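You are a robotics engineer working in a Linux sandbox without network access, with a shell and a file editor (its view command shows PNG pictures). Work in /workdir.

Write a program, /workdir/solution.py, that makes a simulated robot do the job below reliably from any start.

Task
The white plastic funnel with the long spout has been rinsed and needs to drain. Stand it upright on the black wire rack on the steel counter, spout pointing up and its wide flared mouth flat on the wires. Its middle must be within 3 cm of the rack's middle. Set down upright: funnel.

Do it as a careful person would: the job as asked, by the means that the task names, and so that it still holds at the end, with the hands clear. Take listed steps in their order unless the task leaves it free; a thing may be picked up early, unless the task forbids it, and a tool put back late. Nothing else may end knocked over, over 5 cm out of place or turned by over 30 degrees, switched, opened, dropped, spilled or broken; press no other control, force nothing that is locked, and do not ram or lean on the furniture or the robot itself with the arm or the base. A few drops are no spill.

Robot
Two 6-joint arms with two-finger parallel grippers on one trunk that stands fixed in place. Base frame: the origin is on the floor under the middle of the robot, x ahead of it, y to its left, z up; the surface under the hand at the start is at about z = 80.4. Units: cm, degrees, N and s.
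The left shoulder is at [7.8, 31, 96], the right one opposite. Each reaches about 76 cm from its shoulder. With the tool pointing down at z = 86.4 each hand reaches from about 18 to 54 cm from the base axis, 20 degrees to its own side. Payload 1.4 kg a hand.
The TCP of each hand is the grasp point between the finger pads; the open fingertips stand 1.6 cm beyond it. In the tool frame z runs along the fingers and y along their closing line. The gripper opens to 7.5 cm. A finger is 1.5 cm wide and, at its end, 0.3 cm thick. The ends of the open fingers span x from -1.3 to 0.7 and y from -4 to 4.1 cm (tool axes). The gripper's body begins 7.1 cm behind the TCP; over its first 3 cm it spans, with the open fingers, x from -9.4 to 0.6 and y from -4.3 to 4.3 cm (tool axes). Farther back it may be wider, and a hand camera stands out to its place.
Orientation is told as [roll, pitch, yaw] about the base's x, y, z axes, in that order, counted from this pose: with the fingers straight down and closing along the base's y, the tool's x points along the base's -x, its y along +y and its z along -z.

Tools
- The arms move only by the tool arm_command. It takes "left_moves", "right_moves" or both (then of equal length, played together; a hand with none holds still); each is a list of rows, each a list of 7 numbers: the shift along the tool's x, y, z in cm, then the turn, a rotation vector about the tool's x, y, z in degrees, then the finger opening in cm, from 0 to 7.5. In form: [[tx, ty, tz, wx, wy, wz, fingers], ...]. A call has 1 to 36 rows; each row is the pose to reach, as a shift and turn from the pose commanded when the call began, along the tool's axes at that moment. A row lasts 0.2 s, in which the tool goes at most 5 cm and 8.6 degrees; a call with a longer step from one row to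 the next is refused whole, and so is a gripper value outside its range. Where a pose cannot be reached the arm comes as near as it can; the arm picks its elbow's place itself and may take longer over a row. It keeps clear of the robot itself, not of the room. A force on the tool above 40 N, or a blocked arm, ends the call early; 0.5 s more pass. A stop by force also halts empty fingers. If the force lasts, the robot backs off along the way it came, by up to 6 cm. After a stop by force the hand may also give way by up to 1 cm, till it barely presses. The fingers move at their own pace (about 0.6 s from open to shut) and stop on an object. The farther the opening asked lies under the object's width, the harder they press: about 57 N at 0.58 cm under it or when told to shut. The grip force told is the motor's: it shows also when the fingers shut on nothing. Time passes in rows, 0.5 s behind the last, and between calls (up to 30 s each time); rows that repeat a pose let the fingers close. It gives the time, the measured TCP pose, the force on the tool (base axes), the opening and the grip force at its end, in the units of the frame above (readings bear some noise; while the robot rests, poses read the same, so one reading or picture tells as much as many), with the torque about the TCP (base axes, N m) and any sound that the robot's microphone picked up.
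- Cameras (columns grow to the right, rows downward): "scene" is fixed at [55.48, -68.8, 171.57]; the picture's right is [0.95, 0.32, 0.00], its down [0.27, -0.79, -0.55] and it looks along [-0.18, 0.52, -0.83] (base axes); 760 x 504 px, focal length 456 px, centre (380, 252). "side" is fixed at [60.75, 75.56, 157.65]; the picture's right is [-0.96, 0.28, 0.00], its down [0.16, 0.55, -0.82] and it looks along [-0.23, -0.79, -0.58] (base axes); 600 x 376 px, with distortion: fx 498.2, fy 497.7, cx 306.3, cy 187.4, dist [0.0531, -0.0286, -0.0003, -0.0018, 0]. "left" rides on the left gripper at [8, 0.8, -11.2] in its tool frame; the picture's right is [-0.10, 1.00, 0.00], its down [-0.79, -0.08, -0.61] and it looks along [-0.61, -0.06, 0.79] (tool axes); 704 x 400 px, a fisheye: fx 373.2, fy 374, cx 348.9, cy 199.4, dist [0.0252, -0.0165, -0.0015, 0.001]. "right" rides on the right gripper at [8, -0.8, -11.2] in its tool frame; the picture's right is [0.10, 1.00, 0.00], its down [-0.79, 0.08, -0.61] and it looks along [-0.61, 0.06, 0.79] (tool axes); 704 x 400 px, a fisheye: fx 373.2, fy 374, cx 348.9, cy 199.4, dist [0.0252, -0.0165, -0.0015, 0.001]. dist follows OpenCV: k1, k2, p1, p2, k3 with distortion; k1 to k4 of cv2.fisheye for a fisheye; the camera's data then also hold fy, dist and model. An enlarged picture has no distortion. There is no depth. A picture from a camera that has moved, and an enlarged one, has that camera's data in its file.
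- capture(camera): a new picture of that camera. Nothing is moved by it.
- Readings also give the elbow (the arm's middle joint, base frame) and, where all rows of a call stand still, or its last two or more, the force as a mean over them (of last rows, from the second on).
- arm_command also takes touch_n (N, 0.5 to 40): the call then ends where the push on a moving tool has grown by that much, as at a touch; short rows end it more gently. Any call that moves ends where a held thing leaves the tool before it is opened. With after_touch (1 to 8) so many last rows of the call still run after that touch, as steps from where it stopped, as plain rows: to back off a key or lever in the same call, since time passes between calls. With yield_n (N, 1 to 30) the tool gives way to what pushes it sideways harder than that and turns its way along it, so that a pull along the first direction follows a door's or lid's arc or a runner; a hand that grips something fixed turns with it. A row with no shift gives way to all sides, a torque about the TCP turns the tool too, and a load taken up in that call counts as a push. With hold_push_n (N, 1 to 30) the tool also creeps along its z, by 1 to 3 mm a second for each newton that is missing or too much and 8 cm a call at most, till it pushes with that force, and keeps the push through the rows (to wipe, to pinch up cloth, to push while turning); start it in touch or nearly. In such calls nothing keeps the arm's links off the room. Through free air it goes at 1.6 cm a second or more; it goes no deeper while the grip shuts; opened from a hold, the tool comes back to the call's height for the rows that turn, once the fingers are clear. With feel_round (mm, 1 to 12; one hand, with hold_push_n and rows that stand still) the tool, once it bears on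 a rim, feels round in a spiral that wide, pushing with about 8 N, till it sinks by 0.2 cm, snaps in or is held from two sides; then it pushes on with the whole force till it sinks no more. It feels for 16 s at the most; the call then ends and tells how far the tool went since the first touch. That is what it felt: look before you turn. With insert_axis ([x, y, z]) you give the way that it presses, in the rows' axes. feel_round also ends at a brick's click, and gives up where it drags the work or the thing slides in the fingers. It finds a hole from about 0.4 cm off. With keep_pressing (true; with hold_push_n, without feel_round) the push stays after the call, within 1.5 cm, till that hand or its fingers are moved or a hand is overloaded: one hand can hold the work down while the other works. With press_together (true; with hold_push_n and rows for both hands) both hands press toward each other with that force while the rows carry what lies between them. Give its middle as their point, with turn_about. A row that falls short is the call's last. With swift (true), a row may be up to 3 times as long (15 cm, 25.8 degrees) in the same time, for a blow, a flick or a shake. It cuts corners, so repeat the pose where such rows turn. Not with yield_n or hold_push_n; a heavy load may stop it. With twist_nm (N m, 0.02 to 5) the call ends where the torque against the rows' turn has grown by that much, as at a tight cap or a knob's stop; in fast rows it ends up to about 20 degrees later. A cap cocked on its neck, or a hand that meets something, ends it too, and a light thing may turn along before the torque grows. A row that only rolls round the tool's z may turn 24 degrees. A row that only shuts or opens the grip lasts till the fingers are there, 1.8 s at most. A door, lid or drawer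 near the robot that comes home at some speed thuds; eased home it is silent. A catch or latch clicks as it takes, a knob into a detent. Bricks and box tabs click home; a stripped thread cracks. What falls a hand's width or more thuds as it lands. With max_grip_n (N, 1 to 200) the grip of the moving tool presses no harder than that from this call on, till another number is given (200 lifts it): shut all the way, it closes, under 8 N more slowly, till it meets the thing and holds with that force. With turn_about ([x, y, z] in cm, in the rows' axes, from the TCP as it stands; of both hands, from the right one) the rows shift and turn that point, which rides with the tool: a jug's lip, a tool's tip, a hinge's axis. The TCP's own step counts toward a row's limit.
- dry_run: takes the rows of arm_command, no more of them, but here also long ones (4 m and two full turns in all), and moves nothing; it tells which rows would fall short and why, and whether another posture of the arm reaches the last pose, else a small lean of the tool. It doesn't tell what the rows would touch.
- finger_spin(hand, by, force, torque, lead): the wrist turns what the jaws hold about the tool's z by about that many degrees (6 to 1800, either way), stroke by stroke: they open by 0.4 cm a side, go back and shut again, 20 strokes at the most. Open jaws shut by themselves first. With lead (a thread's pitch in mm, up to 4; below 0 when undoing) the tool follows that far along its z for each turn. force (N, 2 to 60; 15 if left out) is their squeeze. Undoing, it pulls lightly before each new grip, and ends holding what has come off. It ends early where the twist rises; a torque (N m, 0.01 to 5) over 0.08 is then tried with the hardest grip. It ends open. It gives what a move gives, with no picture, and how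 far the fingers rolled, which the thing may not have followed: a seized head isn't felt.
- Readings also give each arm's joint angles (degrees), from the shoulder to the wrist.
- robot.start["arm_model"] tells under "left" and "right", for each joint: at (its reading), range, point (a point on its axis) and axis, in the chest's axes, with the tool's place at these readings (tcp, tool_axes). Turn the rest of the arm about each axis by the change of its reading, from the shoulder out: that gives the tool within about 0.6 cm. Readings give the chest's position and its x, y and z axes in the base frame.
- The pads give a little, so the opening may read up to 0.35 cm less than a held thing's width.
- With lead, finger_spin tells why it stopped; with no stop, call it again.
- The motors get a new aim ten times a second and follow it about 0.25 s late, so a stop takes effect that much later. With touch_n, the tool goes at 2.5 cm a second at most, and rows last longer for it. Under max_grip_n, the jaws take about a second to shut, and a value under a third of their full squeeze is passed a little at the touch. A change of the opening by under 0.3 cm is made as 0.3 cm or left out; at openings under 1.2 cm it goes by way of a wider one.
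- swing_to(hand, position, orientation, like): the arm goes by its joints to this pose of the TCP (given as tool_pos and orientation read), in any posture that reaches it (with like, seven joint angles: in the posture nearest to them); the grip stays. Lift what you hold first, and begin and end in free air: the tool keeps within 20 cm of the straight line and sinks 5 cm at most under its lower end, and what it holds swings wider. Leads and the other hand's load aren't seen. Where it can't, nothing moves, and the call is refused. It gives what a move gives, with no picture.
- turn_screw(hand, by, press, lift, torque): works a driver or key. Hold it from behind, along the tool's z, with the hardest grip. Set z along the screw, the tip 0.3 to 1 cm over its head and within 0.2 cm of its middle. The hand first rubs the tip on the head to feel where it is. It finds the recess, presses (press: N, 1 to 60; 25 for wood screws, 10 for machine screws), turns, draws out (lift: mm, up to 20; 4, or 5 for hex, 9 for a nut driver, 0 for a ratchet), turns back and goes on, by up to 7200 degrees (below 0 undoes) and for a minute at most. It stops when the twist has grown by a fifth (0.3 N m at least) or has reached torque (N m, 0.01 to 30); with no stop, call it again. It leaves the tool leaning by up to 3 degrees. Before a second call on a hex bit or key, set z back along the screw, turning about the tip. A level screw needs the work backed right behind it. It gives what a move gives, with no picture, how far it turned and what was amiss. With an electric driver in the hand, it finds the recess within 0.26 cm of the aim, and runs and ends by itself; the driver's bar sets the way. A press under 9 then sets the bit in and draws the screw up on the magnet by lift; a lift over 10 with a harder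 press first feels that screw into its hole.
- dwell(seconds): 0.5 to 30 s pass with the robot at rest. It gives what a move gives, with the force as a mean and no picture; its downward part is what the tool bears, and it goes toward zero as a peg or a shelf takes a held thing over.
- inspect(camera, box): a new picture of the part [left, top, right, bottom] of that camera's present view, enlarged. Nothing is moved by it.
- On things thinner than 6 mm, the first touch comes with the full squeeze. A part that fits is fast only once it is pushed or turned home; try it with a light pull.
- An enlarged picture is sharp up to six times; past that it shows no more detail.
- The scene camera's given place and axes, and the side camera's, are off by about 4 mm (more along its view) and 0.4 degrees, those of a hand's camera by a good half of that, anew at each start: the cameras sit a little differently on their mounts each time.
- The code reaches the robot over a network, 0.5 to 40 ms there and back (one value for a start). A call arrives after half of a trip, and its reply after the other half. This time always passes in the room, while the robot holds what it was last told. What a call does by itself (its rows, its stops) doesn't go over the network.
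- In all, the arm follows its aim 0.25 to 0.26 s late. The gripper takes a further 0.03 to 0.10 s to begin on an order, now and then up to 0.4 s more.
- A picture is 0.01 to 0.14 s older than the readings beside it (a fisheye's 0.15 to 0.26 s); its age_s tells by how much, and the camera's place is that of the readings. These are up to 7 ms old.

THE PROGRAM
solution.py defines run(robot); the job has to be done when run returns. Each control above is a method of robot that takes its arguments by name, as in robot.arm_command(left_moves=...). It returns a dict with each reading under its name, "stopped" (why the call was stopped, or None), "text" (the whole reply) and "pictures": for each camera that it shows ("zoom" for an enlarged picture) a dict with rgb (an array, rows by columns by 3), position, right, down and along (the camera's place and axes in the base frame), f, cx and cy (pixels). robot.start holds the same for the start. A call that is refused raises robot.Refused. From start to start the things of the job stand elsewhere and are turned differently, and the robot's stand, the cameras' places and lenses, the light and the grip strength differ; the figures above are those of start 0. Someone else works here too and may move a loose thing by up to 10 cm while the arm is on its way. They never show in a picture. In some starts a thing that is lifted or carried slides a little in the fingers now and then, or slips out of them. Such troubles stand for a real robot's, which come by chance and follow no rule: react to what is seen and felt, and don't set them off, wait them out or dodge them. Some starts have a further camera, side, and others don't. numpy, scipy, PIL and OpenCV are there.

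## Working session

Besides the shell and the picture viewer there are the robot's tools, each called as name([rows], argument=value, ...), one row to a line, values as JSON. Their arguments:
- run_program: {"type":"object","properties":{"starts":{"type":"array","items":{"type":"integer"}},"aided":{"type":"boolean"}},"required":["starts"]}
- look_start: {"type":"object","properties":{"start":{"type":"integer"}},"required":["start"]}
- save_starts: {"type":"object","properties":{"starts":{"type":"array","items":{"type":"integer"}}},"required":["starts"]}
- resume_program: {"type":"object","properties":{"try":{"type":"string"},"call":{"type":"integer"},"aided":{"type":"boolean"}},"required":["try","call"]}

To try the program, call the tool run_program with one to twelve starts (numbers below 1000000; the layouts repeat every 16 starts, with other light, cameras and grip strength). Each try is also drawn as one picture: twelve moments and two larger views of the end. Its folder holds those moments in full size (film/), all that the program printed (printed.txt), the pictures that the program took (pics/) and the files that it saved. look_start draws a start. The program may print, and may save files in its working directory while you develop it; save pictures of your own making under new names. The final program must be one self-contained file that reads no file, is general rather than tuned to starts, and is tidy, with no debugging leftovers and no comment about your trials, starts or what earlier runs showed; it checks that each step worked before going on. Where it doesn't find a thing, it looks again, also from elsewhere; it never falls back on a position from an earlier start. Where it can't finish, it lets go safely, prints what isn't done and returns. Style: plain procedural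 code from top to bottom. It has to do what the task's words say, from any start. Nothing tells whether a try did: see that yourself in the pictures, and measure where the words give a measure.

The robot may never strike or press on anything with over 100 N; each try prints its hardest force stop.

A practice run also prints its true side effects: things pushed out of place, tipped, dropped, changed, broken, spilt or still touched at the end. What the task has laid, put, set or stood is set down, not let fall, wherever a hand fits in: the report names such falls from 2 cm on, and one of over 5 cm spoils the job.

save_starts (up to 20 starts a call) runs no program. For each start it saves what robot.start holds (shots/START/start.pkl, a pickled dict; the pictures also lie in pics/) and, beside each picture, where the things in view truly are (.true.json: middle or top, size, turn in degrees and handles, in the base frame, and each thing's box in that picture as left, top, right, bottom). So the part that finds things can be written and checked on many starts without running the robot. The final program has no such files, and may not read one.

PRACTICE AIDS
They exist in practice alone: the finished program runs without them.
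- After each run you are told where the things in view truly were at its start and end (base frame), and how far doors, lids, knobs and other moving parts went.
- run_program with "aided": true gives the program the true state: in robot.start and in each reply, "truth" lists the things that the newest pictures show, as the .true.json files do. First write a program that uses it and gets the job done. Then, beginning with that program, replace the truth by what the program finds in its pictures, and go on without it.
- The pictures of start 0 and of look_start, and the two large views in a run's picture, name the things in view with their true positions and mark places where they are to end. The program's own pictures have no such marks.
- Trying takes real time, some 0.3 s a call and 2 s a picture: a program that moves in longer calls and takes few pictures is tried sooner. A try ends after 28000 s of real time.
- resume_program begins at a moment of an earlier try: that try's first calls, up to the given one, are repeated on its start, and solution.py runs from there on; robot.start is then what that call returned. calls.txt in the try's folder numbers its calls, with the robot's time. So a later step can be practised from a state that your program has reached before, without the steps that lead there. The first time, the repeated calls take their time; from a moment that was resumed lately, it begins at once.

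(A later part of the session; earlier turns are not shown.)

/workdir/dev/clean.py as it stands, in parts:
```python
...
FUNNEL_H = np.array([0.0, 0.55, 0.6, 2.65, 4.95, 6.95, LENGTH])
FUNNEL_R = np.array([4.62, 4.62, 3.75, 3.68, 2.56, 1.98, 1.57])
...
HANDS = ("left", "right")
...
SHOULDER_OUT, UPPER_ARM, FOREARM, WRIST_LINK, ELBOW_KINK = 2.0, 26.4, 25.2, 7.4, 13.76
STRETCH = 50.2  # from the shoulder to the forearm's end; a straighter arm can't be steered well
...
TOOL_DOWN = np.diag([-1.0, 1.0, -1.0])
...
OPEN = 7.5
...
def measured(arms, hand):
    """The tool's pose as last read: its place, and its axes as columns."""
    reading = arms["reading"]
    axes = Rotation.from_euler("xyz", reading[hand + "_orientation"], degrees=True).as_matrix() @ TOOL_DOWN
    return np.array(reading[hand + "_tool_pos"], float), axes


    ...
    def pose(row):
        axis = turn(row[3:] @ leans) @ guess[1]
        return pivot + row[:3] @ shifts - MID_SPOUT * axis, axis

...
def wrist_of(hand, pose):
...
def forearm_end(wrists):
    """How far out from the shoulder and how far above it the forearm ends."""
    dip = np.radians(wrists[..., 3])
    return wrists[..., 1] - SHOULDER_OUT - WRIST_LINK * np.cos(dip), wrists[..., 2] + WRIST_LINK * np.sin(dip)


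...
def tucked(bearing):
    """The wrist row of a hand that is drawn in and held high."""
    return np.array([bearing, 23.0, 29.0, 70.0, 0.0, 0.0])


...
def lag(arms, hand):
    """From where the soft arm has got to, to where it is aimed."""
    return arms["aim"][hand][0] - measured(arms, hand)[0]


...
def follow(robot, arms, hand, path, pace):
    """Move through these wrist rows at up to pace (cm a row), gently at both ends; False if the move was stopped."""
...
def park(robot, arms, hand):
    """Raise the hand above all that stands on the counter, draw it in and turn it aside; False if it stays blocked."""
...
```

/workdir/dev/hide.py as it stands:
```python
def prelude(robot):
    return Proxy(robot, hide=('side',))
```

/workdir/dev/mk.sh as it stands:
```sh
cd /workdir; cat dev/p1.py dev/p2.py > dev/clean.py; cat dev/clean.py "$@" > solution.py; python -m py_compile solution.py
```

```bash
cd /workdir && cat > dev/sub.py <<'E'
def sub(pairs):
    for a,b in pairs:
        n=0
        for path in ('dev/p1.py','dev/p2.py'):
            s=open(path).read()
            if a in s:
                assert s.count(a)==1,(a,s.count(a)); open(path,'w').write(s.replace(a,b)); n+=1
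        assert n==1,a
E
python - <<'E'
import sys; sys.path.insert(0,'dev')
from sub import sub
sub([
('''STRETCH = 50.2  # from the shoulder to the forearm's end; a straighter arm can't be steered well
''','''STRETCH = 50.2  # from the shoulder to the forearm's end; a straighter arm can't be steered well
MOST_BEND = 85.0  # of the wrist against the forearm
'''),
('''def strain(wrists):
    """A cost that grows toward the arm's limits and is infinite beyond them."""
    out, up = forearm_end(wrists)
    span = np.hypot(out, up)
    fold = np.arccos(np.clip((FOREARM ** 2 + span ** 2 - UPPER_ARM ** 2) / (2 * FOREARM * span), -1, 1))
    bend = wrists[..., 3] + np.degrees(np.arctan2(up, out) - fold) - ELBOW_KINK
    loads = ((span, 43.0, STRETCH - 0.8), (span, 16.0, 10.0), (out, 12.0, 4.0), (np.abs(bend), 65.0, 85.0),
''','''def wrist_bend(wrists):
    out, up = forearm_end(wrists)
    span = np.hypot(out, up)
    fold = np.arccos(np.clip((FOREARM ** 2 + span ** 2 - UPPER_ARM ** 2) / (2 * FOREARM * span), -1, 1))
    return wrists[..., 3] + np.degrees(np.arctan2(up, out) - fold) - ELBOW_KINK


def strain(wrists):
    """A cost that grows toward the arm's limits and is infinite beyond them."""
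    out, up = forearm_end(wrists)
    span = np.hypot(out, up)
    loads = ((span, 43.0, STRETCH - 0.8), (span, 16.0, 10.0), (out, 12.0, 4.0), (np.abs(wrist_bend(wrists)), 65.0, MOST_BEND),
'''),
('''gently at both ends; False if the move was stopped."""''','''gently at both ends; False if the hand doesn't get there."""'''),
('''    out, up = forearm_end(path)
    path[:, 1] -=''','''    path[:, 3] -= np.maximum(wrist_bend(path) - MOST_BEND, 0)
    out, up = forearm_end(path)
    path[:, 1] -='''),
('''        arms["reading"] = robot.arm_command(**{hand + "_moves": rows.tolist()})
        if arms["reading"]["stopped"]:
            arms["aim"][hand] = measured(arms, hand)
            return False
        arms["aim"][hand] = pos[-1], axes[-1]
    return True
''','''        arms["reading"] = robot.arm_command(**{hand + "_moves": rows.tolist()})
        arms["aim"][hand] = pos[-1], axes[-1]
        if arms["reading"]["stopped"] or "out of reach" in arms["reading"]["text"] or np.linalg.norm(lag(arms, hand)) > 4.0:
            arms["aim"][hand] = measured(arms, hand)
            return False
    return True
'''),
('''    """Turn a hand that is drawn in to another bearing; False if the move was stopped."""
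    return follow(robot, arms, hand, tucked(bearing), 4.0)
''','''    """Turn a hand that is drawn in to another bearing. There it hardly sags, so its aim is taken afresh from the readings."""
    arrived = follow(robot, arms, hand, tucked(bearing), 4.0)
    arms["aim"][hand] = measured(arms, hand)
    return arrived
'''),
('''    seen = ~np.any(np.hypot(rays[..., 0], rays[..., 1]) < np.interp(rays[..., 2], FUNNEL_H, FUNNEL_R, 0, 0) - 0.02, axis=1)
''','''    hidden = np.sum(np.hypot(rays[..., 0], rays[..., 1]) < np.interp(rays[..., 2], FUNNEL_H, FUNNEL_R, 0, 0) - 0.02, axis=1)
    seen = hidden == hidden.min()
'''),
])
E
sh dev/mk.sh dev/wrap.py dev/hide.py; cat > dev/t20.py <<'E'
import glob,pickle,sys
sys.path.insert(0,'dev')
from clean import *
np.set_printoptions(precision=2,suppress=True,linewidth=200)
class R:
    def arm_command(self,**k):
        rows=np.array(list(k.values())[0]); self.rows=rows
        p=np.vstack([np.zeros(3),rows[:,:3]]); r=Rotation.from_rotvec(np.vstack([np.zeros(3),rows[:,3:6]]),degrees=True)
        self.step=max(self.step,np.linalg.norm(np.diff(p,axis=0),axis=1).max()); self.turn=max(self.turn,np.degrees((r[:-1].inv()*r[1:]).magnitude()).max())
        pos,ax=self.pose; ps,axs=pos+rows[:,:3]@ax.T,ax@r[1:].as_matrix(); self.pose=ps[-1],axs[-1]
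        self.bend=max(self.bend,wrist_bend(wrist_of(self.hand,(ps,axs))).max()); self.low=min(self.low,ps[:,2].min())
        return {'stopped':None,'text':'',self.hand+'_tool_pos':ps[-1],self.hand+'_orientation':Rotation.from_matrix(axs[-1]@TOOL_DOWN).as_euler('xyz',degrees=True)}
out=[]
for f in glob.glob('shots/*/start.pkl'):
    s=pickle.load(open(f,'rb'))
    for hand in HANDS:
        arms={'reading':s,'opening':dict.fromkeys(HANDS,OPEN)}; arms['aim']={h:measured(arms,h) for h in HANDS}
        r=R(); r.hand=hand; r.pose=arms['aim'][hand]; r.step=r.turn=r.bend=0; r.low=999
        w=wrist_of(hand,r.pose); z=r.pose[0][2]
        ok=park(r,arms,hand)
        out.append([ok,wrist_bend(w)-s[hand+'_joint angles'][4],wrist_bend(w),r.bend,r.step,r.turn,z,r.low,*w])
out=np.array(out,float); print(out.min(0)); print(out.max(0))
E
python dev/t20.py
```

```text
[  1.    -0.09  59.5   84.8    3.2    7.47  88.42  88.87 -10.59  27.66   9.07  87.47  -0.41 -10.69]
[  1.     0.2   87.65  85.     3.42   7.99 102.69 103.26  43.7   38.17  23.43  90.2    0.8   43.6 ]
```

run_program(starts=[319,231,320,325,220,6], aided=true)

```text
start 319: the program ran to its end; ended at 132 s after 62 calls; force stops 0; side effects: none; picture: runs/038_start319/film.png
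truly, at the start (base frame, cm): stuffing funnel middle [62.0, 28.0, 90.0], turned -90.0 degrees; cooling rack middle [70.1, -13.5, 81.3], turned 165.0 degrees
truly, at the end (base frame, cm): stuffing funnel middle [70.4, -13.8, 90.7], turned -129.0 degrees; cooling rack middle [70.1, -13.5, 81.3], turned 165.0 degrees
Done: the funnel stands on its mouth in the middle of the rack.

start 231: the program ran to its end; ended at 81 s after 38 calls; force stops 0; side effects: none; picture: runs/038_start231/film.png
truly, at the start (base frame, cm): stuffing funnel middle [47.0, 23.0, 90.0], turned -90.0 degrees; cooling rack middle [58.1, -18.3, 81.3], turned 137.0 degrees; steel mixing bowl middle [47.0, 23.0, 84.9], turned -90.0 degrees
truly, at the end (base frame, cm): stuffing funnel middle [58.8, -18.3, 90.7], turned -133.0 degrees; cooling rack middle [58.1, -18.3, 81.3], turned 137.0 degrees
Done: the funnel stands on its mouth in the middle of the rack.

start 320: the program ran to its end; ended at 79 s after 38 calls; force stops 0; side effects: none; picture: runs/038_start320/film.png
truly, at the start (base frame, cm): stuffing funnel middle [47.0, 18.0, 90.0], turned -90.0 degrees; cooling rack middle [46.9, -26.4, 81.3], turned 73.0 degrees; steel mixing bowl middle [47.0, 18.0, 84.9], turned -90.0 degrees
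truly, at the end (base frame, cm): stuffing funnel middle [46.9, -26.6, 90.7], turned -134.0 degrees; cooling rack middle [46.9, -26.4, 81.3], turned 73.0 degrees
Done: the funnel stands on its mouth in the middle of the rack.

start 325: the program ran to its end; ended at 129 s after 61 calls; force stops 0; side effects: none; picture: runs/038_start325/film.png
truly, at the start (base frame, cm): stuffing funnel middle [57.0, 23.0, 90.0], turned -90.0 degrees; cooling rack middle [62.0, -19.8, 81.3], turned 19.0 degrees; steel mixing bowl middle [57.0, 23.0, 84.9], turned -90.0 degrees
truly, at the end (base frame, cm): stuffing funnel middle [62.4, -20.1, 90.7], turned -130.0 degrees; cooling rack middle [62.0, -19.8, 81.3], turned 19.0 degrees
Done: the funnel stands on its mouth in the middle of the rack.

start 220: the program ran to its end; ended at 81 s after 38 calls; force stops 0; side effects: none; picture: runs/038_start220/film.png
truly, at the start (base frame, cm): stuffing funnel middle [57.0, 18.0, 90.0], turned -90.0 degrees; cooling rack middle [50.7, -25.5, 81.3], turned 96.0 degrees; steel mixing bowl middle [57.0, 18.0, 84.9], turned -90.0 degrees
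truly, at the end (base frame, cm): stuffing funnel middle [50.8, -25.3, 90.7], turned -128.0 degrees; cooling rack middle [50.7, -25.5, 81.3], turned 96.0 degrees
Done: the funnel stands on its mouth in the middle of the rack.

start 6: the program ran to its end; ended at 158 s after 76 calls; force stops 0; side effects: none; picture: runs/038_start6/film.png
truly, at the start (base frame, cm): stuffing funnel middle [67.0, 13.0, 90.0], turned -90.0 degrees; cooling rack middle [60.4, -30.8, 81.3], turned 85.0 degrees; steel mixing bowl middle [67.0, 13.0, 84.9], turned -90.0 degrees
truly, at the end (base frame, cm): stuffing funnel middle [60.0, -31.2, 90.7], turned -117.0 degrees; cooling rack middle [60.4, -30.8, 81.3], turned 85.0 degrees
The spout isn't seen where it was; looking again.
Done: the funnel stands on its mouth in the middle of the rack.
```

```bash
cd /workdir && grep -H "TEXT\|STOP\|False" runs/038*/log.txt | cut -c1-200; grep -h "LET_GO\|PICK_UP\|SET_DOWN" runs/038*/log.txt | cut -c1-130 | head -30; grep -v "   rack\|step \|carry" runs/038_start6/log.txt | cut -c1-200 | sed -n 14,32p
```

```text
runs/038_start6/log.txt:  90.8 PICK_UP False at [ 47.2  -22.99  96.37] lag [-0.02 -0.04  0.4 ] w 7.5 true [ 57.  -27.9  90.7] 0
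  43.1 PICK_UP True at [56.47 18.84 93.2 ] lag [-0.28  0.16  0.79] w 3.71 true [57. 18. 90.] 0
  65.7 SET_DOWN True at [ 50.87 -25.16  93.58] lag [ 0.04  0.24 -0.16] w 3.71 true [ 50.8 -25.3  90.7] 0
  79.3 LET_GO True at [ -6.14 -51.53 107.79] lag [0. 0. 0.] w 7.5 true [ 50.8 -25.3  90.7] 0
  43.5 PICK_UP True at [46.58 23.31 96.21] lag [0.   0.09 0.42] w 3.51 true [46.9 23.  90. ] 1
  66.5 SET_DOWN True at [ 57.79 -18.93  96.56] lag [0.18 0.39 0.13] w 3.48 true [ 58.1 -18.7  91.1] 4
  79.8 LET_GO True at [ -5.89 -51.21 107.85] lag [0. 0. 0.] w 7.49 true [ 58.8 -18.3  90.7] 0
  41.1 PICK_UP True at [62.45 27.61 93.28] lag [ 0.13 -0.1   0.54] w 3.61 true [62.  27.7 90. ] 3
  61.4 SET_DOWN True at [61.68 -9.32 94.38] lag [ 0.1  -0.21  0.61] w 3.61 true [61.4 -9.2 90.8] 1
  77.0 LET_GO True at [ -6.03  51.35 107.96] lag [0. 0. 0.] w 7.5 true [61.5 -9.1 90.7] 0
 101.8 PICK_UP True at [62.49 -9.12 92.87] lag [-0.27  0.31  0.42] w 3.63 true [61.6 -9.3 90.8] 0
 115.6 SET_DOWN True at [ 71.17 -13.5   92.96] lag [0.   0.09 0.61] w 3.63 true [ 70.4 -13.9  90.8] 1
 130.6 LET_GO True at [ -6.14 -51.1  107.72] lag [0. 0. 0.] w 7.5 true [ 70.4 -13.8  90.7] 0
  41.9 PICK_UP True at [47.36 19.41 93.6 ] lag [-0.26 -0.06  0.42] w 3.62 true [46.9 18.1 90. ] 1
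  64.8 SET_DOWN True at [ 47.46 -26.86  93.84] lag [-0.11  0.09 -0.13] w 3.62 true [ 46.9 -26.7  90.9] 2
  78.1 LET_GO True at [ -6.36 -51.56 108.06] lag [0. 0. 0.] w 7.5 true [ 46.9 -26.6  90.7] 0
  41.4 PICK_UP True at [58.25 22.58 90.96] lag [-0.21  0.07  0.39] w 3.65 true [57.  22.9 90. ] 1
  62.4 SET_DOWN True at [ 57.88 -17.34  92.11] lag [ 0.01 -0.12  0.77] w 3.65 true [ 56.6 -17.   90.8] 1
  78.5 LET_GO True at [ -6.31  51.06 107.87] lag [0. 0. 0.] w 7.45 true [ 56.7 -17.   90.7] 0
 102.1 PICK_UP True at [ 57.09 -16.5   96.36] lag [-0.1   0.66  0.45] w 3.42 true [ 56.7 -17.   90.7] 0
 114.3 SET_DOWN True at [ 62.72 -19.71  96.56] lag [0.08 0.64 0.36] w 3.42 true [ 62.3 -20.1  90.8] 1
 127.8 LET_GO True at [ -5.86 -51.72 107.78] lag [0. 0. 0.] w 7.51 true [ 62.4 -20.1  90.7] 0
  40.9 PICK_UP True at [67.59 12.5  91.52] lag [-0.11  0.14  0.54] w 3.71 true [67.  12.8 90. ] 2
  61.7 SET_DOWN True at [ 55.47 -22.86  92.8 ] lag [-0.14 -0.1   0.53] w 3.71 true [ 54.7 -22.7  90.7] 0
  78.8 LET_GO True at [ -6.21  51.27 108.09] lag [0. 0. 0.] w 7.5 true [ 54.7 -22.7  90.7] 0
  90.8 PICK_UP False at [ 47.2  -22.99  96.37] lag [-0.02 -0.04  0.4 ] w 7.5 true [ 57.  -27.9  90.7] 0
 105.8 LET_GO True at [ -6.19 -51.18 107.99] lag [0. 0. 0.] w 7.5 true [ 57.  -27.9  90.7] 0
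 128.9 PICK_UP True at [ 57.85 -27.95  92.75] lag [-0.09  0.18  0.23] w 3.63 true [ 57.  -27.9  90.7] 0
 143.2 SET_DOWN True at [ 60.72 -30.89  92.8 ] lag [0.39 0.32 0.62] w 3.63 true [ 59.9 -31.1  90.8] 1
 156.5 LET_GO True at [ -6.11 -51.18 107.99] lag [0. 0. 0.] w 7.5 true [ 60.  -31.2  90.7] 0
  61.7 SET_DOWN True at [ 55.47 -22.86  92.8 ] lag [-0.14 -0.1   0.53] w 3.71 true [ 54.7 -22.7  90.7] 0
  78.8 LET_GO True at [ -6.21  51.27 108.09] lag [0. 0. 0.] w 7.5 true [ 54.7 -22.7  90.7] 0
  78.8    fit 36 zoom moved [-0.28 -0.03  0.28] lean 1 err [ 0.51  1.14 -0.42] tilt 1/0 [0.93 0.96 0.92 0.94 0.92] 0.93
  78.8    fit 37 zoom moved [-1.27  0.48 -1.42] lean 17 err [-25.87  18.01  -1.97] tilt 17/0 [0.19 0.52 0.94 0.22 0.22] 0.36
  78.8 SURVEY foot [ 55.02 -21.76  82.2 ] axis [0.01 0.01 1.  ] rack [ 60.4  -29.82  82.2   85.84] bowl [66.68 13.71] off 9.69 true 9.90 true bowl [([66.8, 13.0, 84.9], None, -90.0, 0)]
  78.8 PLAN ('right', array([10.5, 22. ]), array([10., 36.,  7., 22., -0., -0.]))
  90.8    fit 40 right moved [ 0.24 -0.15 -0.13] lean 3 err [-1.79  6.25  0.87] tilt 3/0 [0.02 0.12 0.11 0.18 0.11] 0.12
  90.8    fit 40 right moved [-0.65  1.43 -1.95] lean 4 err [-8.74  6.4  -0.94] tilt 3/0 [0.   0.14 0.68 0.14 0.14] 0.23
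  90.8 PICK_UP False at [ 47.2  -22.99  96.37] lag [-0.02 -0.04  0.4 ] w 7.5 true [ 57.  -27.9  90.7] 0
 105.8 LET_GO True at [ -6.19 -51.18 107.99] lag [0. 0. 0.] w 7.5 true [ 57.  -27.9  90.7] 0
 105.8    fit 47 zoom moved [-0.02 -0.22  0.3 ] lean 1 err [ 0.46  1.15 -0.4 ] tilt 1/0 [0.91 0.95 0.95 0.95 0.95] 0.94
 105.8    fit 48 zoom moved [-0.06 -0.07 -0.93] lean 10 err [-31.42  28.92  -1.58] tilt 10/0 [0.16 0.91 0.86 0.17 0.17] 0.38
 105.8 SURVEY foot [ 57.39 -26.83  82.2 ] axis [0.01 0.01 1.  ] rack [ 60.52 -29.78  82.2   85.76] bowl [66.68 13.71] off 4.30 true 4.47 true bowl [([66.8, 13.0, 84.9], None, -90.0, 0)]
 105.8 PLAN ('right', array([10.5, 22. ]), array([ 4., 38.,  7., 22., -0., -0.]))
 117.5    fit 51 right moved [-0.3  -1.05 -1.19] lean 2 err [ 0.04  0.14 -0.19] tilt 2/0 [0.03 0.63 0.98 0.66 0.63] 0.65
 117.5    fit 51 right moved [ 0.54 -1.15 -2.75] lean 1 err [-5.56 -0.64 -1.74] tilt 2/0 [0.   0.11 0.97 0.5  0.11] 0.39
 121.8    fit 53 right moved [ 0.17 -0.17  0.05] lean 1 err [ 0.22 -0.03 -0.14] tilt 1/0 [0.32 0.85 0.99 0.93 0.85] 0.85
 121.8    fit 53 right moved [ 1.05  0.52 -1.29] lean 3 err [-5.46  0.15 -1.48] tilt 3/0 [0.   0.72 0.13 0.16 0.13] 0.24
 128.9 PICK_UP True at [ 57.85 -27.95  92.75] lag [-0.09  0.18  0.23] w 3.63 true [ 57.  -27.9  90.7] 0
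```

View /workdir/runs/038_start320/film.png

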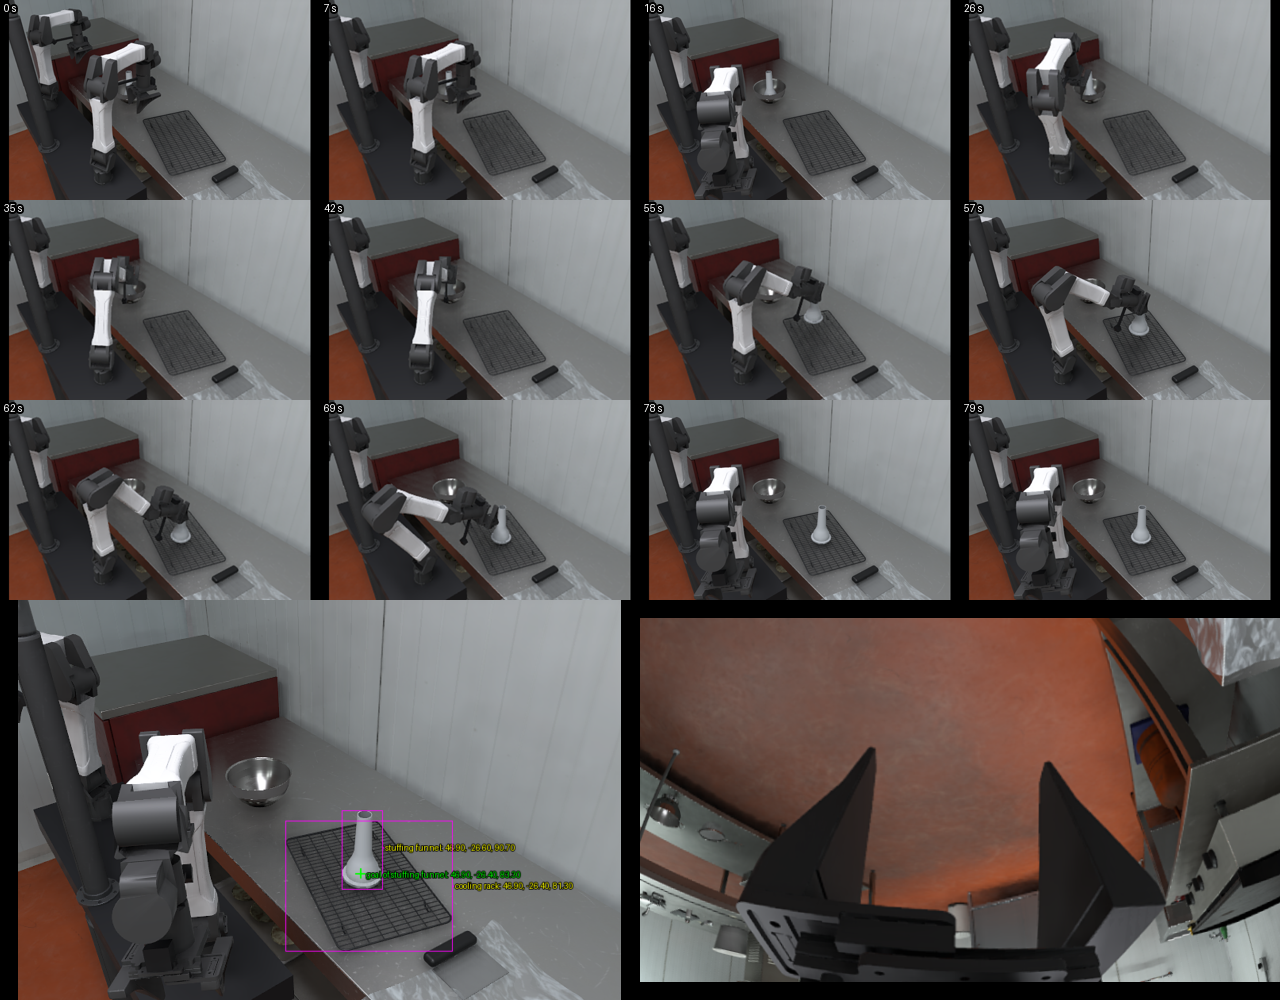

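```bash
cd /workdir && sh dev/mk.sh && md5sum solution.py && awk 'length>140{print FNR": "length}' solution.py; grep -n "truth\|pickle\|open(" solution.py
```

```text
76ef26e7524d5e44a4f55e54dd68ccc9  solution.py
```

run_program(starts=[326,327,328,329,330,331,332,333,334,335,336,337])

```text
start 326: the program ran to its end; ended at 108 s after 48 calls; force stops 0; side effects: none; picture: runs/039_start326/film.png
truly, at the start (base frame, cm): stuffing funnel middle [67.0, 13.0, 90.0], turned -90.0 degrees; cooling rack middle [60.4, -30.8, 81.3], turned 85.0 degrees; steel mixing bowl middle [67.0, 13.0, 84.9], turned -90.0 degrees
truly, at the end (base frame, cm): stuffing funnel middle [60.1, -30.3, 90.7], turned -133.0 degrees; cooling rack middle [60.4, -30.8, 81.3], turned 85.0 degrees
The spout isn't seen where it was; looking again.
Done: the funnel stands on its mouth in the middle of the rack.

start 327: the program ran to its end; ended at 81 s after 37 calls; force stops 0; side effects: none; picture: runs/039_start327/film.png
truly, at the start (base frame, cm): stuffing funnel middle [47.0, 23.0, 90.0], turned -90.0 degrees; cooling rack middle [58.1, -18.3, 81.3], turned 137.0 degrees; steel mixing bowl middle [47.0, 23.0, 84.9], turned -90.0 degrees
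truly, at the end (base frame, cm): stuffing funnel middle [58.7, -18.3, 90.7], turned -127.0 degrees; cooling rack middle [58.1, -18.3, 81.3], turned 137.0 degrees
Done: the funnel stands on its mouth in the middle of the rack.

start 328: the program ran to its end; ended at 162 s after 70 calls; force stops 0; side effects: none; picture: runs/039_start328/film.png
truly, at the start (base frame, cm): stuffing funnel middle [47.0, 13.0, 90.0], turned -90.0 degrees; cooling rack middle [40.1, -19.2, 81.3], turned 97.0 degrees; steel mixing bowl middle [47.0, 13.0, 84.9], turned -90.0 degrees
truly, at the end (base frame, cm): stuffing funnel middle [41.1, -17.9, 90.7], turned -141.0 degrees; cooling rack middle [40.1, -19.2, 81.3], turned 97.0 degrees
The fingers have lost their hold on the funnel; taking it again.
The fingers have lost their hold on the funnel; taking it again.
Done: the funnel stands on its mouth in the middle of the rack.

start 329: the program ran to its end; ended at 77 s after 36 calls; force stops 0; side effects: none; picture: runs/039_start329/film.png
truly, at the start (base frame, cm): stuffing funnel middle [52.0, 28.0, 90.0], turned -90.0 degrees; cooling rack middle [56.1, -10.1, 81.3], turned 150.0 degrees; bench scraper middle [48.0, -47.8, 81.6], turned 176.0 degrees; plastic sheet middle [43.5, -57.5, 79.4], its own corners [[30.1, -41.0, 74.5], [32.9, -70.9, 71.5], [63.1, -73.3, 82.0], [65.9, -43.4, 81.1]], 64% lying open; steel mixing bowl middle [52.0, 28.0, 84.9], turned -90.0 degrees
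truly, at the end (base frame, cm): stuffing funnel middle [56.3, -10.6, 90.7], turned -125.0 degrees; cooling rack middle [56.1, -10.1, 81.3], turned 150.0 degrees
Done: the funnel stands on its mouth in the middle of the rack.

start 330: the program ran to its end; ended at 83 s after 37 calls; force stops 0; side effects: none; picture: runs/039_start330/film.png
truly, at the start (base frame, cm): stuffing funnel middle [57.0, 28.0, 90.0], turned -90.0 degrees; cooling rack middle [62.0, -12.1, 81.3], turned -52.0 degrees; steel mixing bowl middle [57.0, 28.0, 84.9], turned -90.0 degrees
truly, at the end (base frame, cm): stuffing funnel middle [62.0, -13.6, 90.7], turned -124.0 degrees; cooling rack middle [62.0, -12.1, 81.3], turned -52.0 degrees
Done: the funnel stands on its mouth in the middle of the rack.

start 331: the program ran to its end; ended at 128 s after 57 calls; force stops 0; side effects: none; picture: runs/039_start331/film.png
truly, at the start (base frame, cm): stuffing funnel middle [62.0, 13.0, 90.0], turned -90.0 degrees; cooling rack middle [62.2, -25.8, 81.3], turned 98.0 degrees
truly, at the end (base frame, cm): stuffing funnel middle [62.9, -25.9, 90.7], turned -127.0 degrees; cooling rack middle [62.2, -25.8, 81.3], turned 98.0 degrees
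The fingers have lost their hold on the funnel; taking it again.
Done: the funnel stands on its mouth in the middle of the rack.

start 332: the program ran to its end; ended at 84 s after 41 calls; force stops 0; side effects: none; picture: runs/039_start332/film.png
truly, at the start (base frame, cm): stuffing funnel middle [57.0, 18.0, 90.0], turned -90.0 degrees; cooling rack middle [50.7, -25.5, 81.3], turned 96.0 degrees; steel mixing bowl middle [57.0, 18.0, 84.9], turned -90.0 degrees
truly, at the end (base frame, cm): stuffing funnel middle [52.1, -25.7, 90.7], turned -128.0 degrees; cooling rack middle [50.7, -25.5, 81.3], turned 96.0 degrees
Done: the funnel stands on its mouth in the middle of the rack.

start 333: the program ran to its end; ended at 79 s after 39 calls; force stops 0; side effects: none; picture: runs/039_start333/film.png
truly, at the start (base frame, cm): stuffing funnel middle [57.0, 28.0, 90.0], turned -90.0 degrees; cooling rack middle [49.7, -10.0, 81.3], turned -90.0 degrees; steel mixing bowl middle [57.0, 28.0, 84.9], turned -90.0 degrees
truly, at the end (base frame, cm): stuffing funnel middle [49.7, -11.0, 90.7], turned -132.0 degrees; cooling rack middle [49.7, -10.0, 81.3], turned -90.0 degrees
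Done: the funnel stands on its mouth in the middle of the rack.

start 334: the program ran to its end; ended at 114 s after 49 calls; force stops 0; side effects: none; picture: runs/039_start334/film.png
truly, at the start (base frame, cm): stuffing funnel middle [62.0, 13.0, 90.0], turned -90.0 degrees; cooling rack middle [58.3, -31.2, 81.3], turned 128.0 degrees
truly, at the end (base frame, cm): stuffing funnel middle [58.9, -30.9, 90.7], turned -118.0 degrees; cooling rack middle [58.3, -31.2, 81.3], turned 128.0 degrees
The spout isn't seen where it was; looking again.
Done: the funnel stands on its mouth in the middle of the rack.

start 335: the program ran to its end; ended at 171 s after 68 calls; force stops 0; side effects: none; picture: runs/039_start335/film.png
truly, at the start (base frame, cm): stuffing funnel middle [62.0, 28.0, 90.0], turned -90.0 degrees; cooling rack middle [70.1, -13.5, 81.3], turned 165.0 degrees
truly, at the end (base frame, cm): stuffing funnel middle [70.6, -13.9, 90.7], turned 175.0 degrees; cooling rack middle [70.1, -13.5, 81.3], turned 165.0 degrees
The fingers have lost their hold on the funnel; taking it again.
Done: the funnel stands on its mouth in the middle of the rack.

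start 336: the program ran to its end; ended at 167 s after 69 calls; force stops 0; side effects: none; picture: runs/039_start336/film.png
truly, at the start (base frame, cm): stuffing funnel middle [47.0, 18.0, 90.0], turned -90.0 degrees; cooling rack middle [46.9, -26.4, 81.3], turned 73.0 degrees; steel mixing bowl middle [47.0, 18.0, 84.9], turned -90.0 degrees
truly, at the end (base frame, cm): stuffing funnel middle [47.5, -26.1, 90.7], turned -139.0 degrees; cooling rack middle [46.9, -26.4, 81.3], turned 73.0 degrees
The fingers have lost their hold on the funnel; taking it again.
The fingers have lost their hold on the funnel; taking it again.
Done: the funnel stands on its mouth in the middle of the rack.

start 337: the program ran to its end; ended at 162 s after 64 calls; force stops 0; side effects: none; picture: runs/039_start337/film.png
truly, at the start (base frame, cm): stuffing funnel middle [52.0, 23.0, 90.0], turned -90.0 degrees; cooling rack middle [42.0, -19.7, 81.3], turned -88.0 degrees; steel mixing bowl middle [52.0, 23.0, 84.9], turned -90.0 degrees
truly, at the end (base frame, cm): stuffing funnel middle [42.6, -19.5, 90.7], turned -109.0 degrees; cooling rack middle [42.0, -19.7, 81.3], turned -88.0 degrees
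The fingers have lost their hold on the funnel; taking it again.
Done: the funnel stands on its mouth in the middle of the rack.
```

View /workdir/runs/039_start328/film.png

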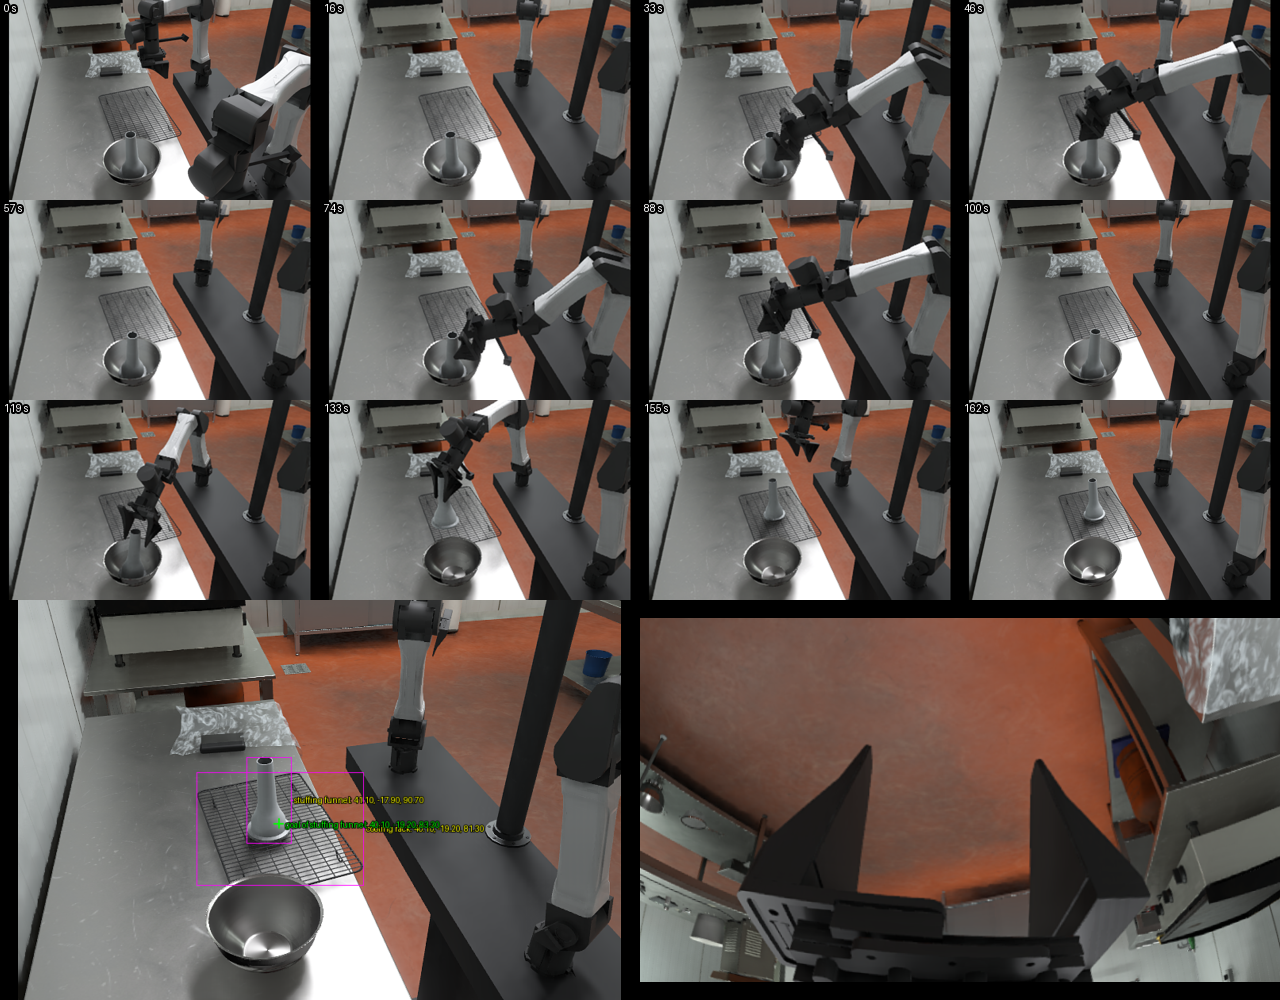

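View /workdir/runs/039_start337/film.png

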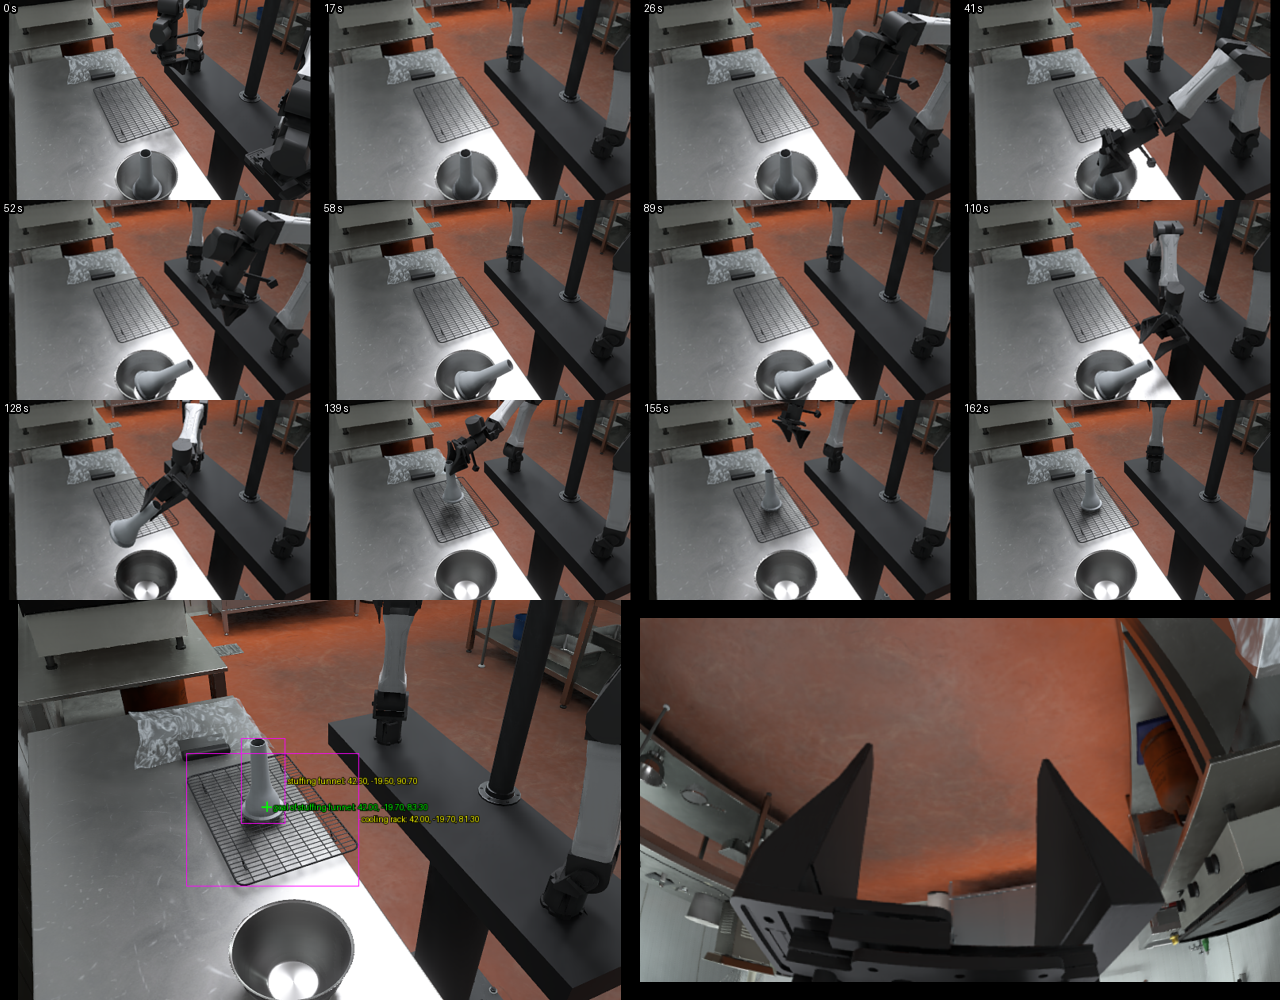

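```bash
cd /workdir && for s in 326 334 328 331 335 336 337; do echo $s; paste -sd' ' <(awk '{print $1":"$2":"substr($4,1,3)}' runs/039_start$s/calls.txt | head -44); done; python - <<'E'
from PIL import Image
import glob
W=Image.new('RGB',(1408,1200))
for r,s in enumerate((326,334)):
    fs=[f for f in sorted(glob.glob(f'runs/039_start{s}/pics/*.png')) if '000' not in f and ('left' in f or 'right' in f)]
    print(fs)
    for i,f in enumerate(fs[:3]): W.paste(Image.open(f),(r*704,i*400))
W.save('dev/z.png')
E
```

```text
326
1:1.8:arm 2:7.1:arm 3:9.8:arm 4:15.9:arm 5:15.9:cap 6:16.1:ins 7:16.6:ins 8:17.3:ins 9:25.1:arm 10:29.2:arm 11:29.2:cap 12:33.6:arm 13:33.6:cap 14:37.9:arm 15:40.6:arm 16:44.3:arm 17:45.6:arm 18:48.4:arm 19:51.5:arm 20:54.0:arm 21:54.0:cap 22:54.2:ins 23:54.4:ins 24:57.9:arm 25:58.8:arm 26:59.8:arm 27:60.7:arm 28:61.6:arm 29:62.5:arm 30:64.0:arm 31:66.8:arm 32:72.3:arm 33:79.4:arm 34:79.4:cap 35:79.6:ins 36:80.1:ins 37:80.7:ins 38:88.4:arm 39:91.7:arm 40:91.7:cap 41:94.8:arm 42:97.5:arm 43:101.1:arm 44:106.8:arm
334
1:2.8:arm 2:7.1:arm 3:9.8:arm 4:16.2:arm 5:16.2:cap 6:16.4:ins 7:16.8:ins 8:17.5:ins 9:26.1:arm 10:31.0:arm 11:31.0:cap 12:34.3:arm 13:37.0:arm 14:41.8:arm 15:48.5:arm 16:48.5:cap 17:48.7:ins 18:49.2:ins 19:49.9:ins 20:58.5:arm 21:63.7:arm 22:63.7:cap 23:67.8:arm 24:67.8:cap 25:72.2:arm 26:75.1:arm 27:78.9:arm 28:80.0:arm 29:82.7:arm 30:85.7:arm 31:88.0:arm 32:90.1:arm 33:90.1:cap 34:90.3:ins 35:90.5:ins 36:93.8:arm 37:94.8:arm 38:95.7:arm 39:96.6:arm 40:97.6:arm 41:98.5:arm 42:99.8:arm 43:102.5:arm 44:107.5:arm
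328
1:3.0:arm 2:7.1:arm 3:9.9:arm 4:16.2:arm 5:16.2:cap 6:16.4:ins 7:16.9:ins 8:17.6:ins 9:25.6:arm 10:28.5:arm 11:28.6:cap 12:32.7:arm 13:32.7:cap 14:37.1:arm 15:40.0:arm 16:44.2:arm 17:45.5:arm 18:48.2:arm 19:50.8:arm 20:56.9:arm 21:57.0:cap 22:57.1:ins 23:57.7:ins 24:58.3:ins 25:66.2:arm 26:69.6:arm 27:69.6:cap 28:74.0:arm 29:74.0:cap 30:78.4:arm 31:81.3:arm 32:86.3:arm 33:87.6:arm 34:90.4:arm 35:93.5:arm 36:99.8:arm 37:99.9:cap 38:100.1:ins 39:100.6:ins 40:101.3:ins 41:110.2:arm 42:113.9:arm 43:114.0:cap 44:118.6:arm
331
1:3.0:arm 2:7.3:arm 3:10.0:arm 4:16.4:arm 5:16.4:cap 6:16.5:ins 7:17.0:ins 8:17.7:ins 9:26.4:arm 10:31.1:arm 11:31.1:cap 12:35.7:arm 13:35.7:cap 14:40.0:arm 15:42.5:arm 16:46.2:arm 17:47.6:arm 18:50.3:arm 19:54.6:arm 20:61.4:arm 21:61.4:cap 22:61.5:ins 23:62.0:ins 24:62.6:ins 25:71.2:arm 26:76.2:arm 27:76.2:cap 28:81.1:arm 29:81.1:cap 30:85.6:arm 31:88.2:arm 32:92.0:arm 33:93.3:arm 34:96.0:arm 35:99.1:arm 36:101.7:arm 37:101.7:cap 38:101.9:ins 39:102.2:ins 40:103.0:cap 41:103.1:ins 42:103.4:ins 43:107.1:arm 44:108.1:arm
335
1:3.4:arm 2:7.3:arm 3:10.7:arm 4:17.6:arm 5:17.6:cap 6:17.8:ins 7:18.3:ins 8:19.0:ins 9:26.3:arm 10:30.0:arm 11:30.0:cap 12:34.6:arm 13:34.7:cap 14:39.2:arm 15:42.1:arm 16:45.9:arm 17:47.9:arm 18:49.8:arm 19:52.5:arm 20:55.7:arm 21:61.0:arm 22:61.0:cap 23:61.2:ins 24:61.7:ins 25:62.3:ins 26:92.3:ins 27:93.1:ins 28:93.9:ins 29:94.5:ins 30:95.1:ins 31:95.7:ins 32:103.9:arm 33:108.8:arm 34:113.8:arm 35:113.8:cap 36:117.8:arm 37:117.9:cap 38:122.0:arm 39:123.3:arm 40:127.0:arm 41:128.3:arm 42:132.6:arm 43:136.7:arm 44:140.7:arm
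336
1:3.0:arm 2:7.3:arm 3:10.0:arm 4:16.1:arm 5:16.1:cap 6:16.2:ins 7:16.7:ins 8:17.3:ins 9:26.2:arm 10:30.3:arm 11:30.3:cap 12:34.8:arm 13:34.8:cap 14:39.0:arm 15:41.9:arm 16:45.3:arm 17:46.6:arm 18:49.3:arm 19:52.8:arm 20:59.9:arm 21:59.9:cap 22:60.1:ins 23:60.5:ins 24:61.1:ins 25:70.2:arm 26:74.1:arm 27:74.1:cap 28:78.5:arm 29:78.5:cap 30:82.8:arm 31:85.3:arm 32:89.6:arm 33:91.1:arm 34:93.8:arm 35:97.6:arm 36:104.7:arm 37:104.7:cap 38:104.8:ins 39:105.2:ins 40:105.8:ins 41:114.7:arm 42:119.0:arm 43:119.0:cap 44:123.7:arm
337
1:3.2:arm 2:7.1:arm 3:10.4:arm 4:17.2:arm 5:17.2:cap 6:17.4:ins 7:17.9:ins 8:18.5:ins 9:26.1:arm 10:29.0:arm 11:29.1:cap 12:33.5:arm 13:33.6:cap 14:38.1:arm 15:40.9:arm 16:45.3:arm 17:46.8:arm 18:49.6:arm 19:52.2:arm 20:58.0:arm 21:58.0:cap 22:58.2:ins 23:58.7:ins 24:59.3:ins 25:89.3:ins 26:89.9:ins 27:90.5:ins 28:91.0:ins 29:91.6:ins 30:92.1:ins 31:98.1:arm 32:102.3:arm 33:110.0:arm 34:110.0:cap 35:115.0:arm 36:115.0:cap 37:118.8:arm 38:120.0:arm 39:123.6:arm 40:124.9:arm 41:127.7:arm 42:130.6:arm 43:133.3:arm 44:136.1:arm
['runs/039_start326/pics/014_left.png', 'runs/039_start326/pics/017_left.png', 'runs/039_start326/pics/052_right.png']
['runs/039_start334/pics/014_right.png', 'runs/039_start334/pics/030_right.png', 'runs/039_start334/pics/032_right.png']
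```

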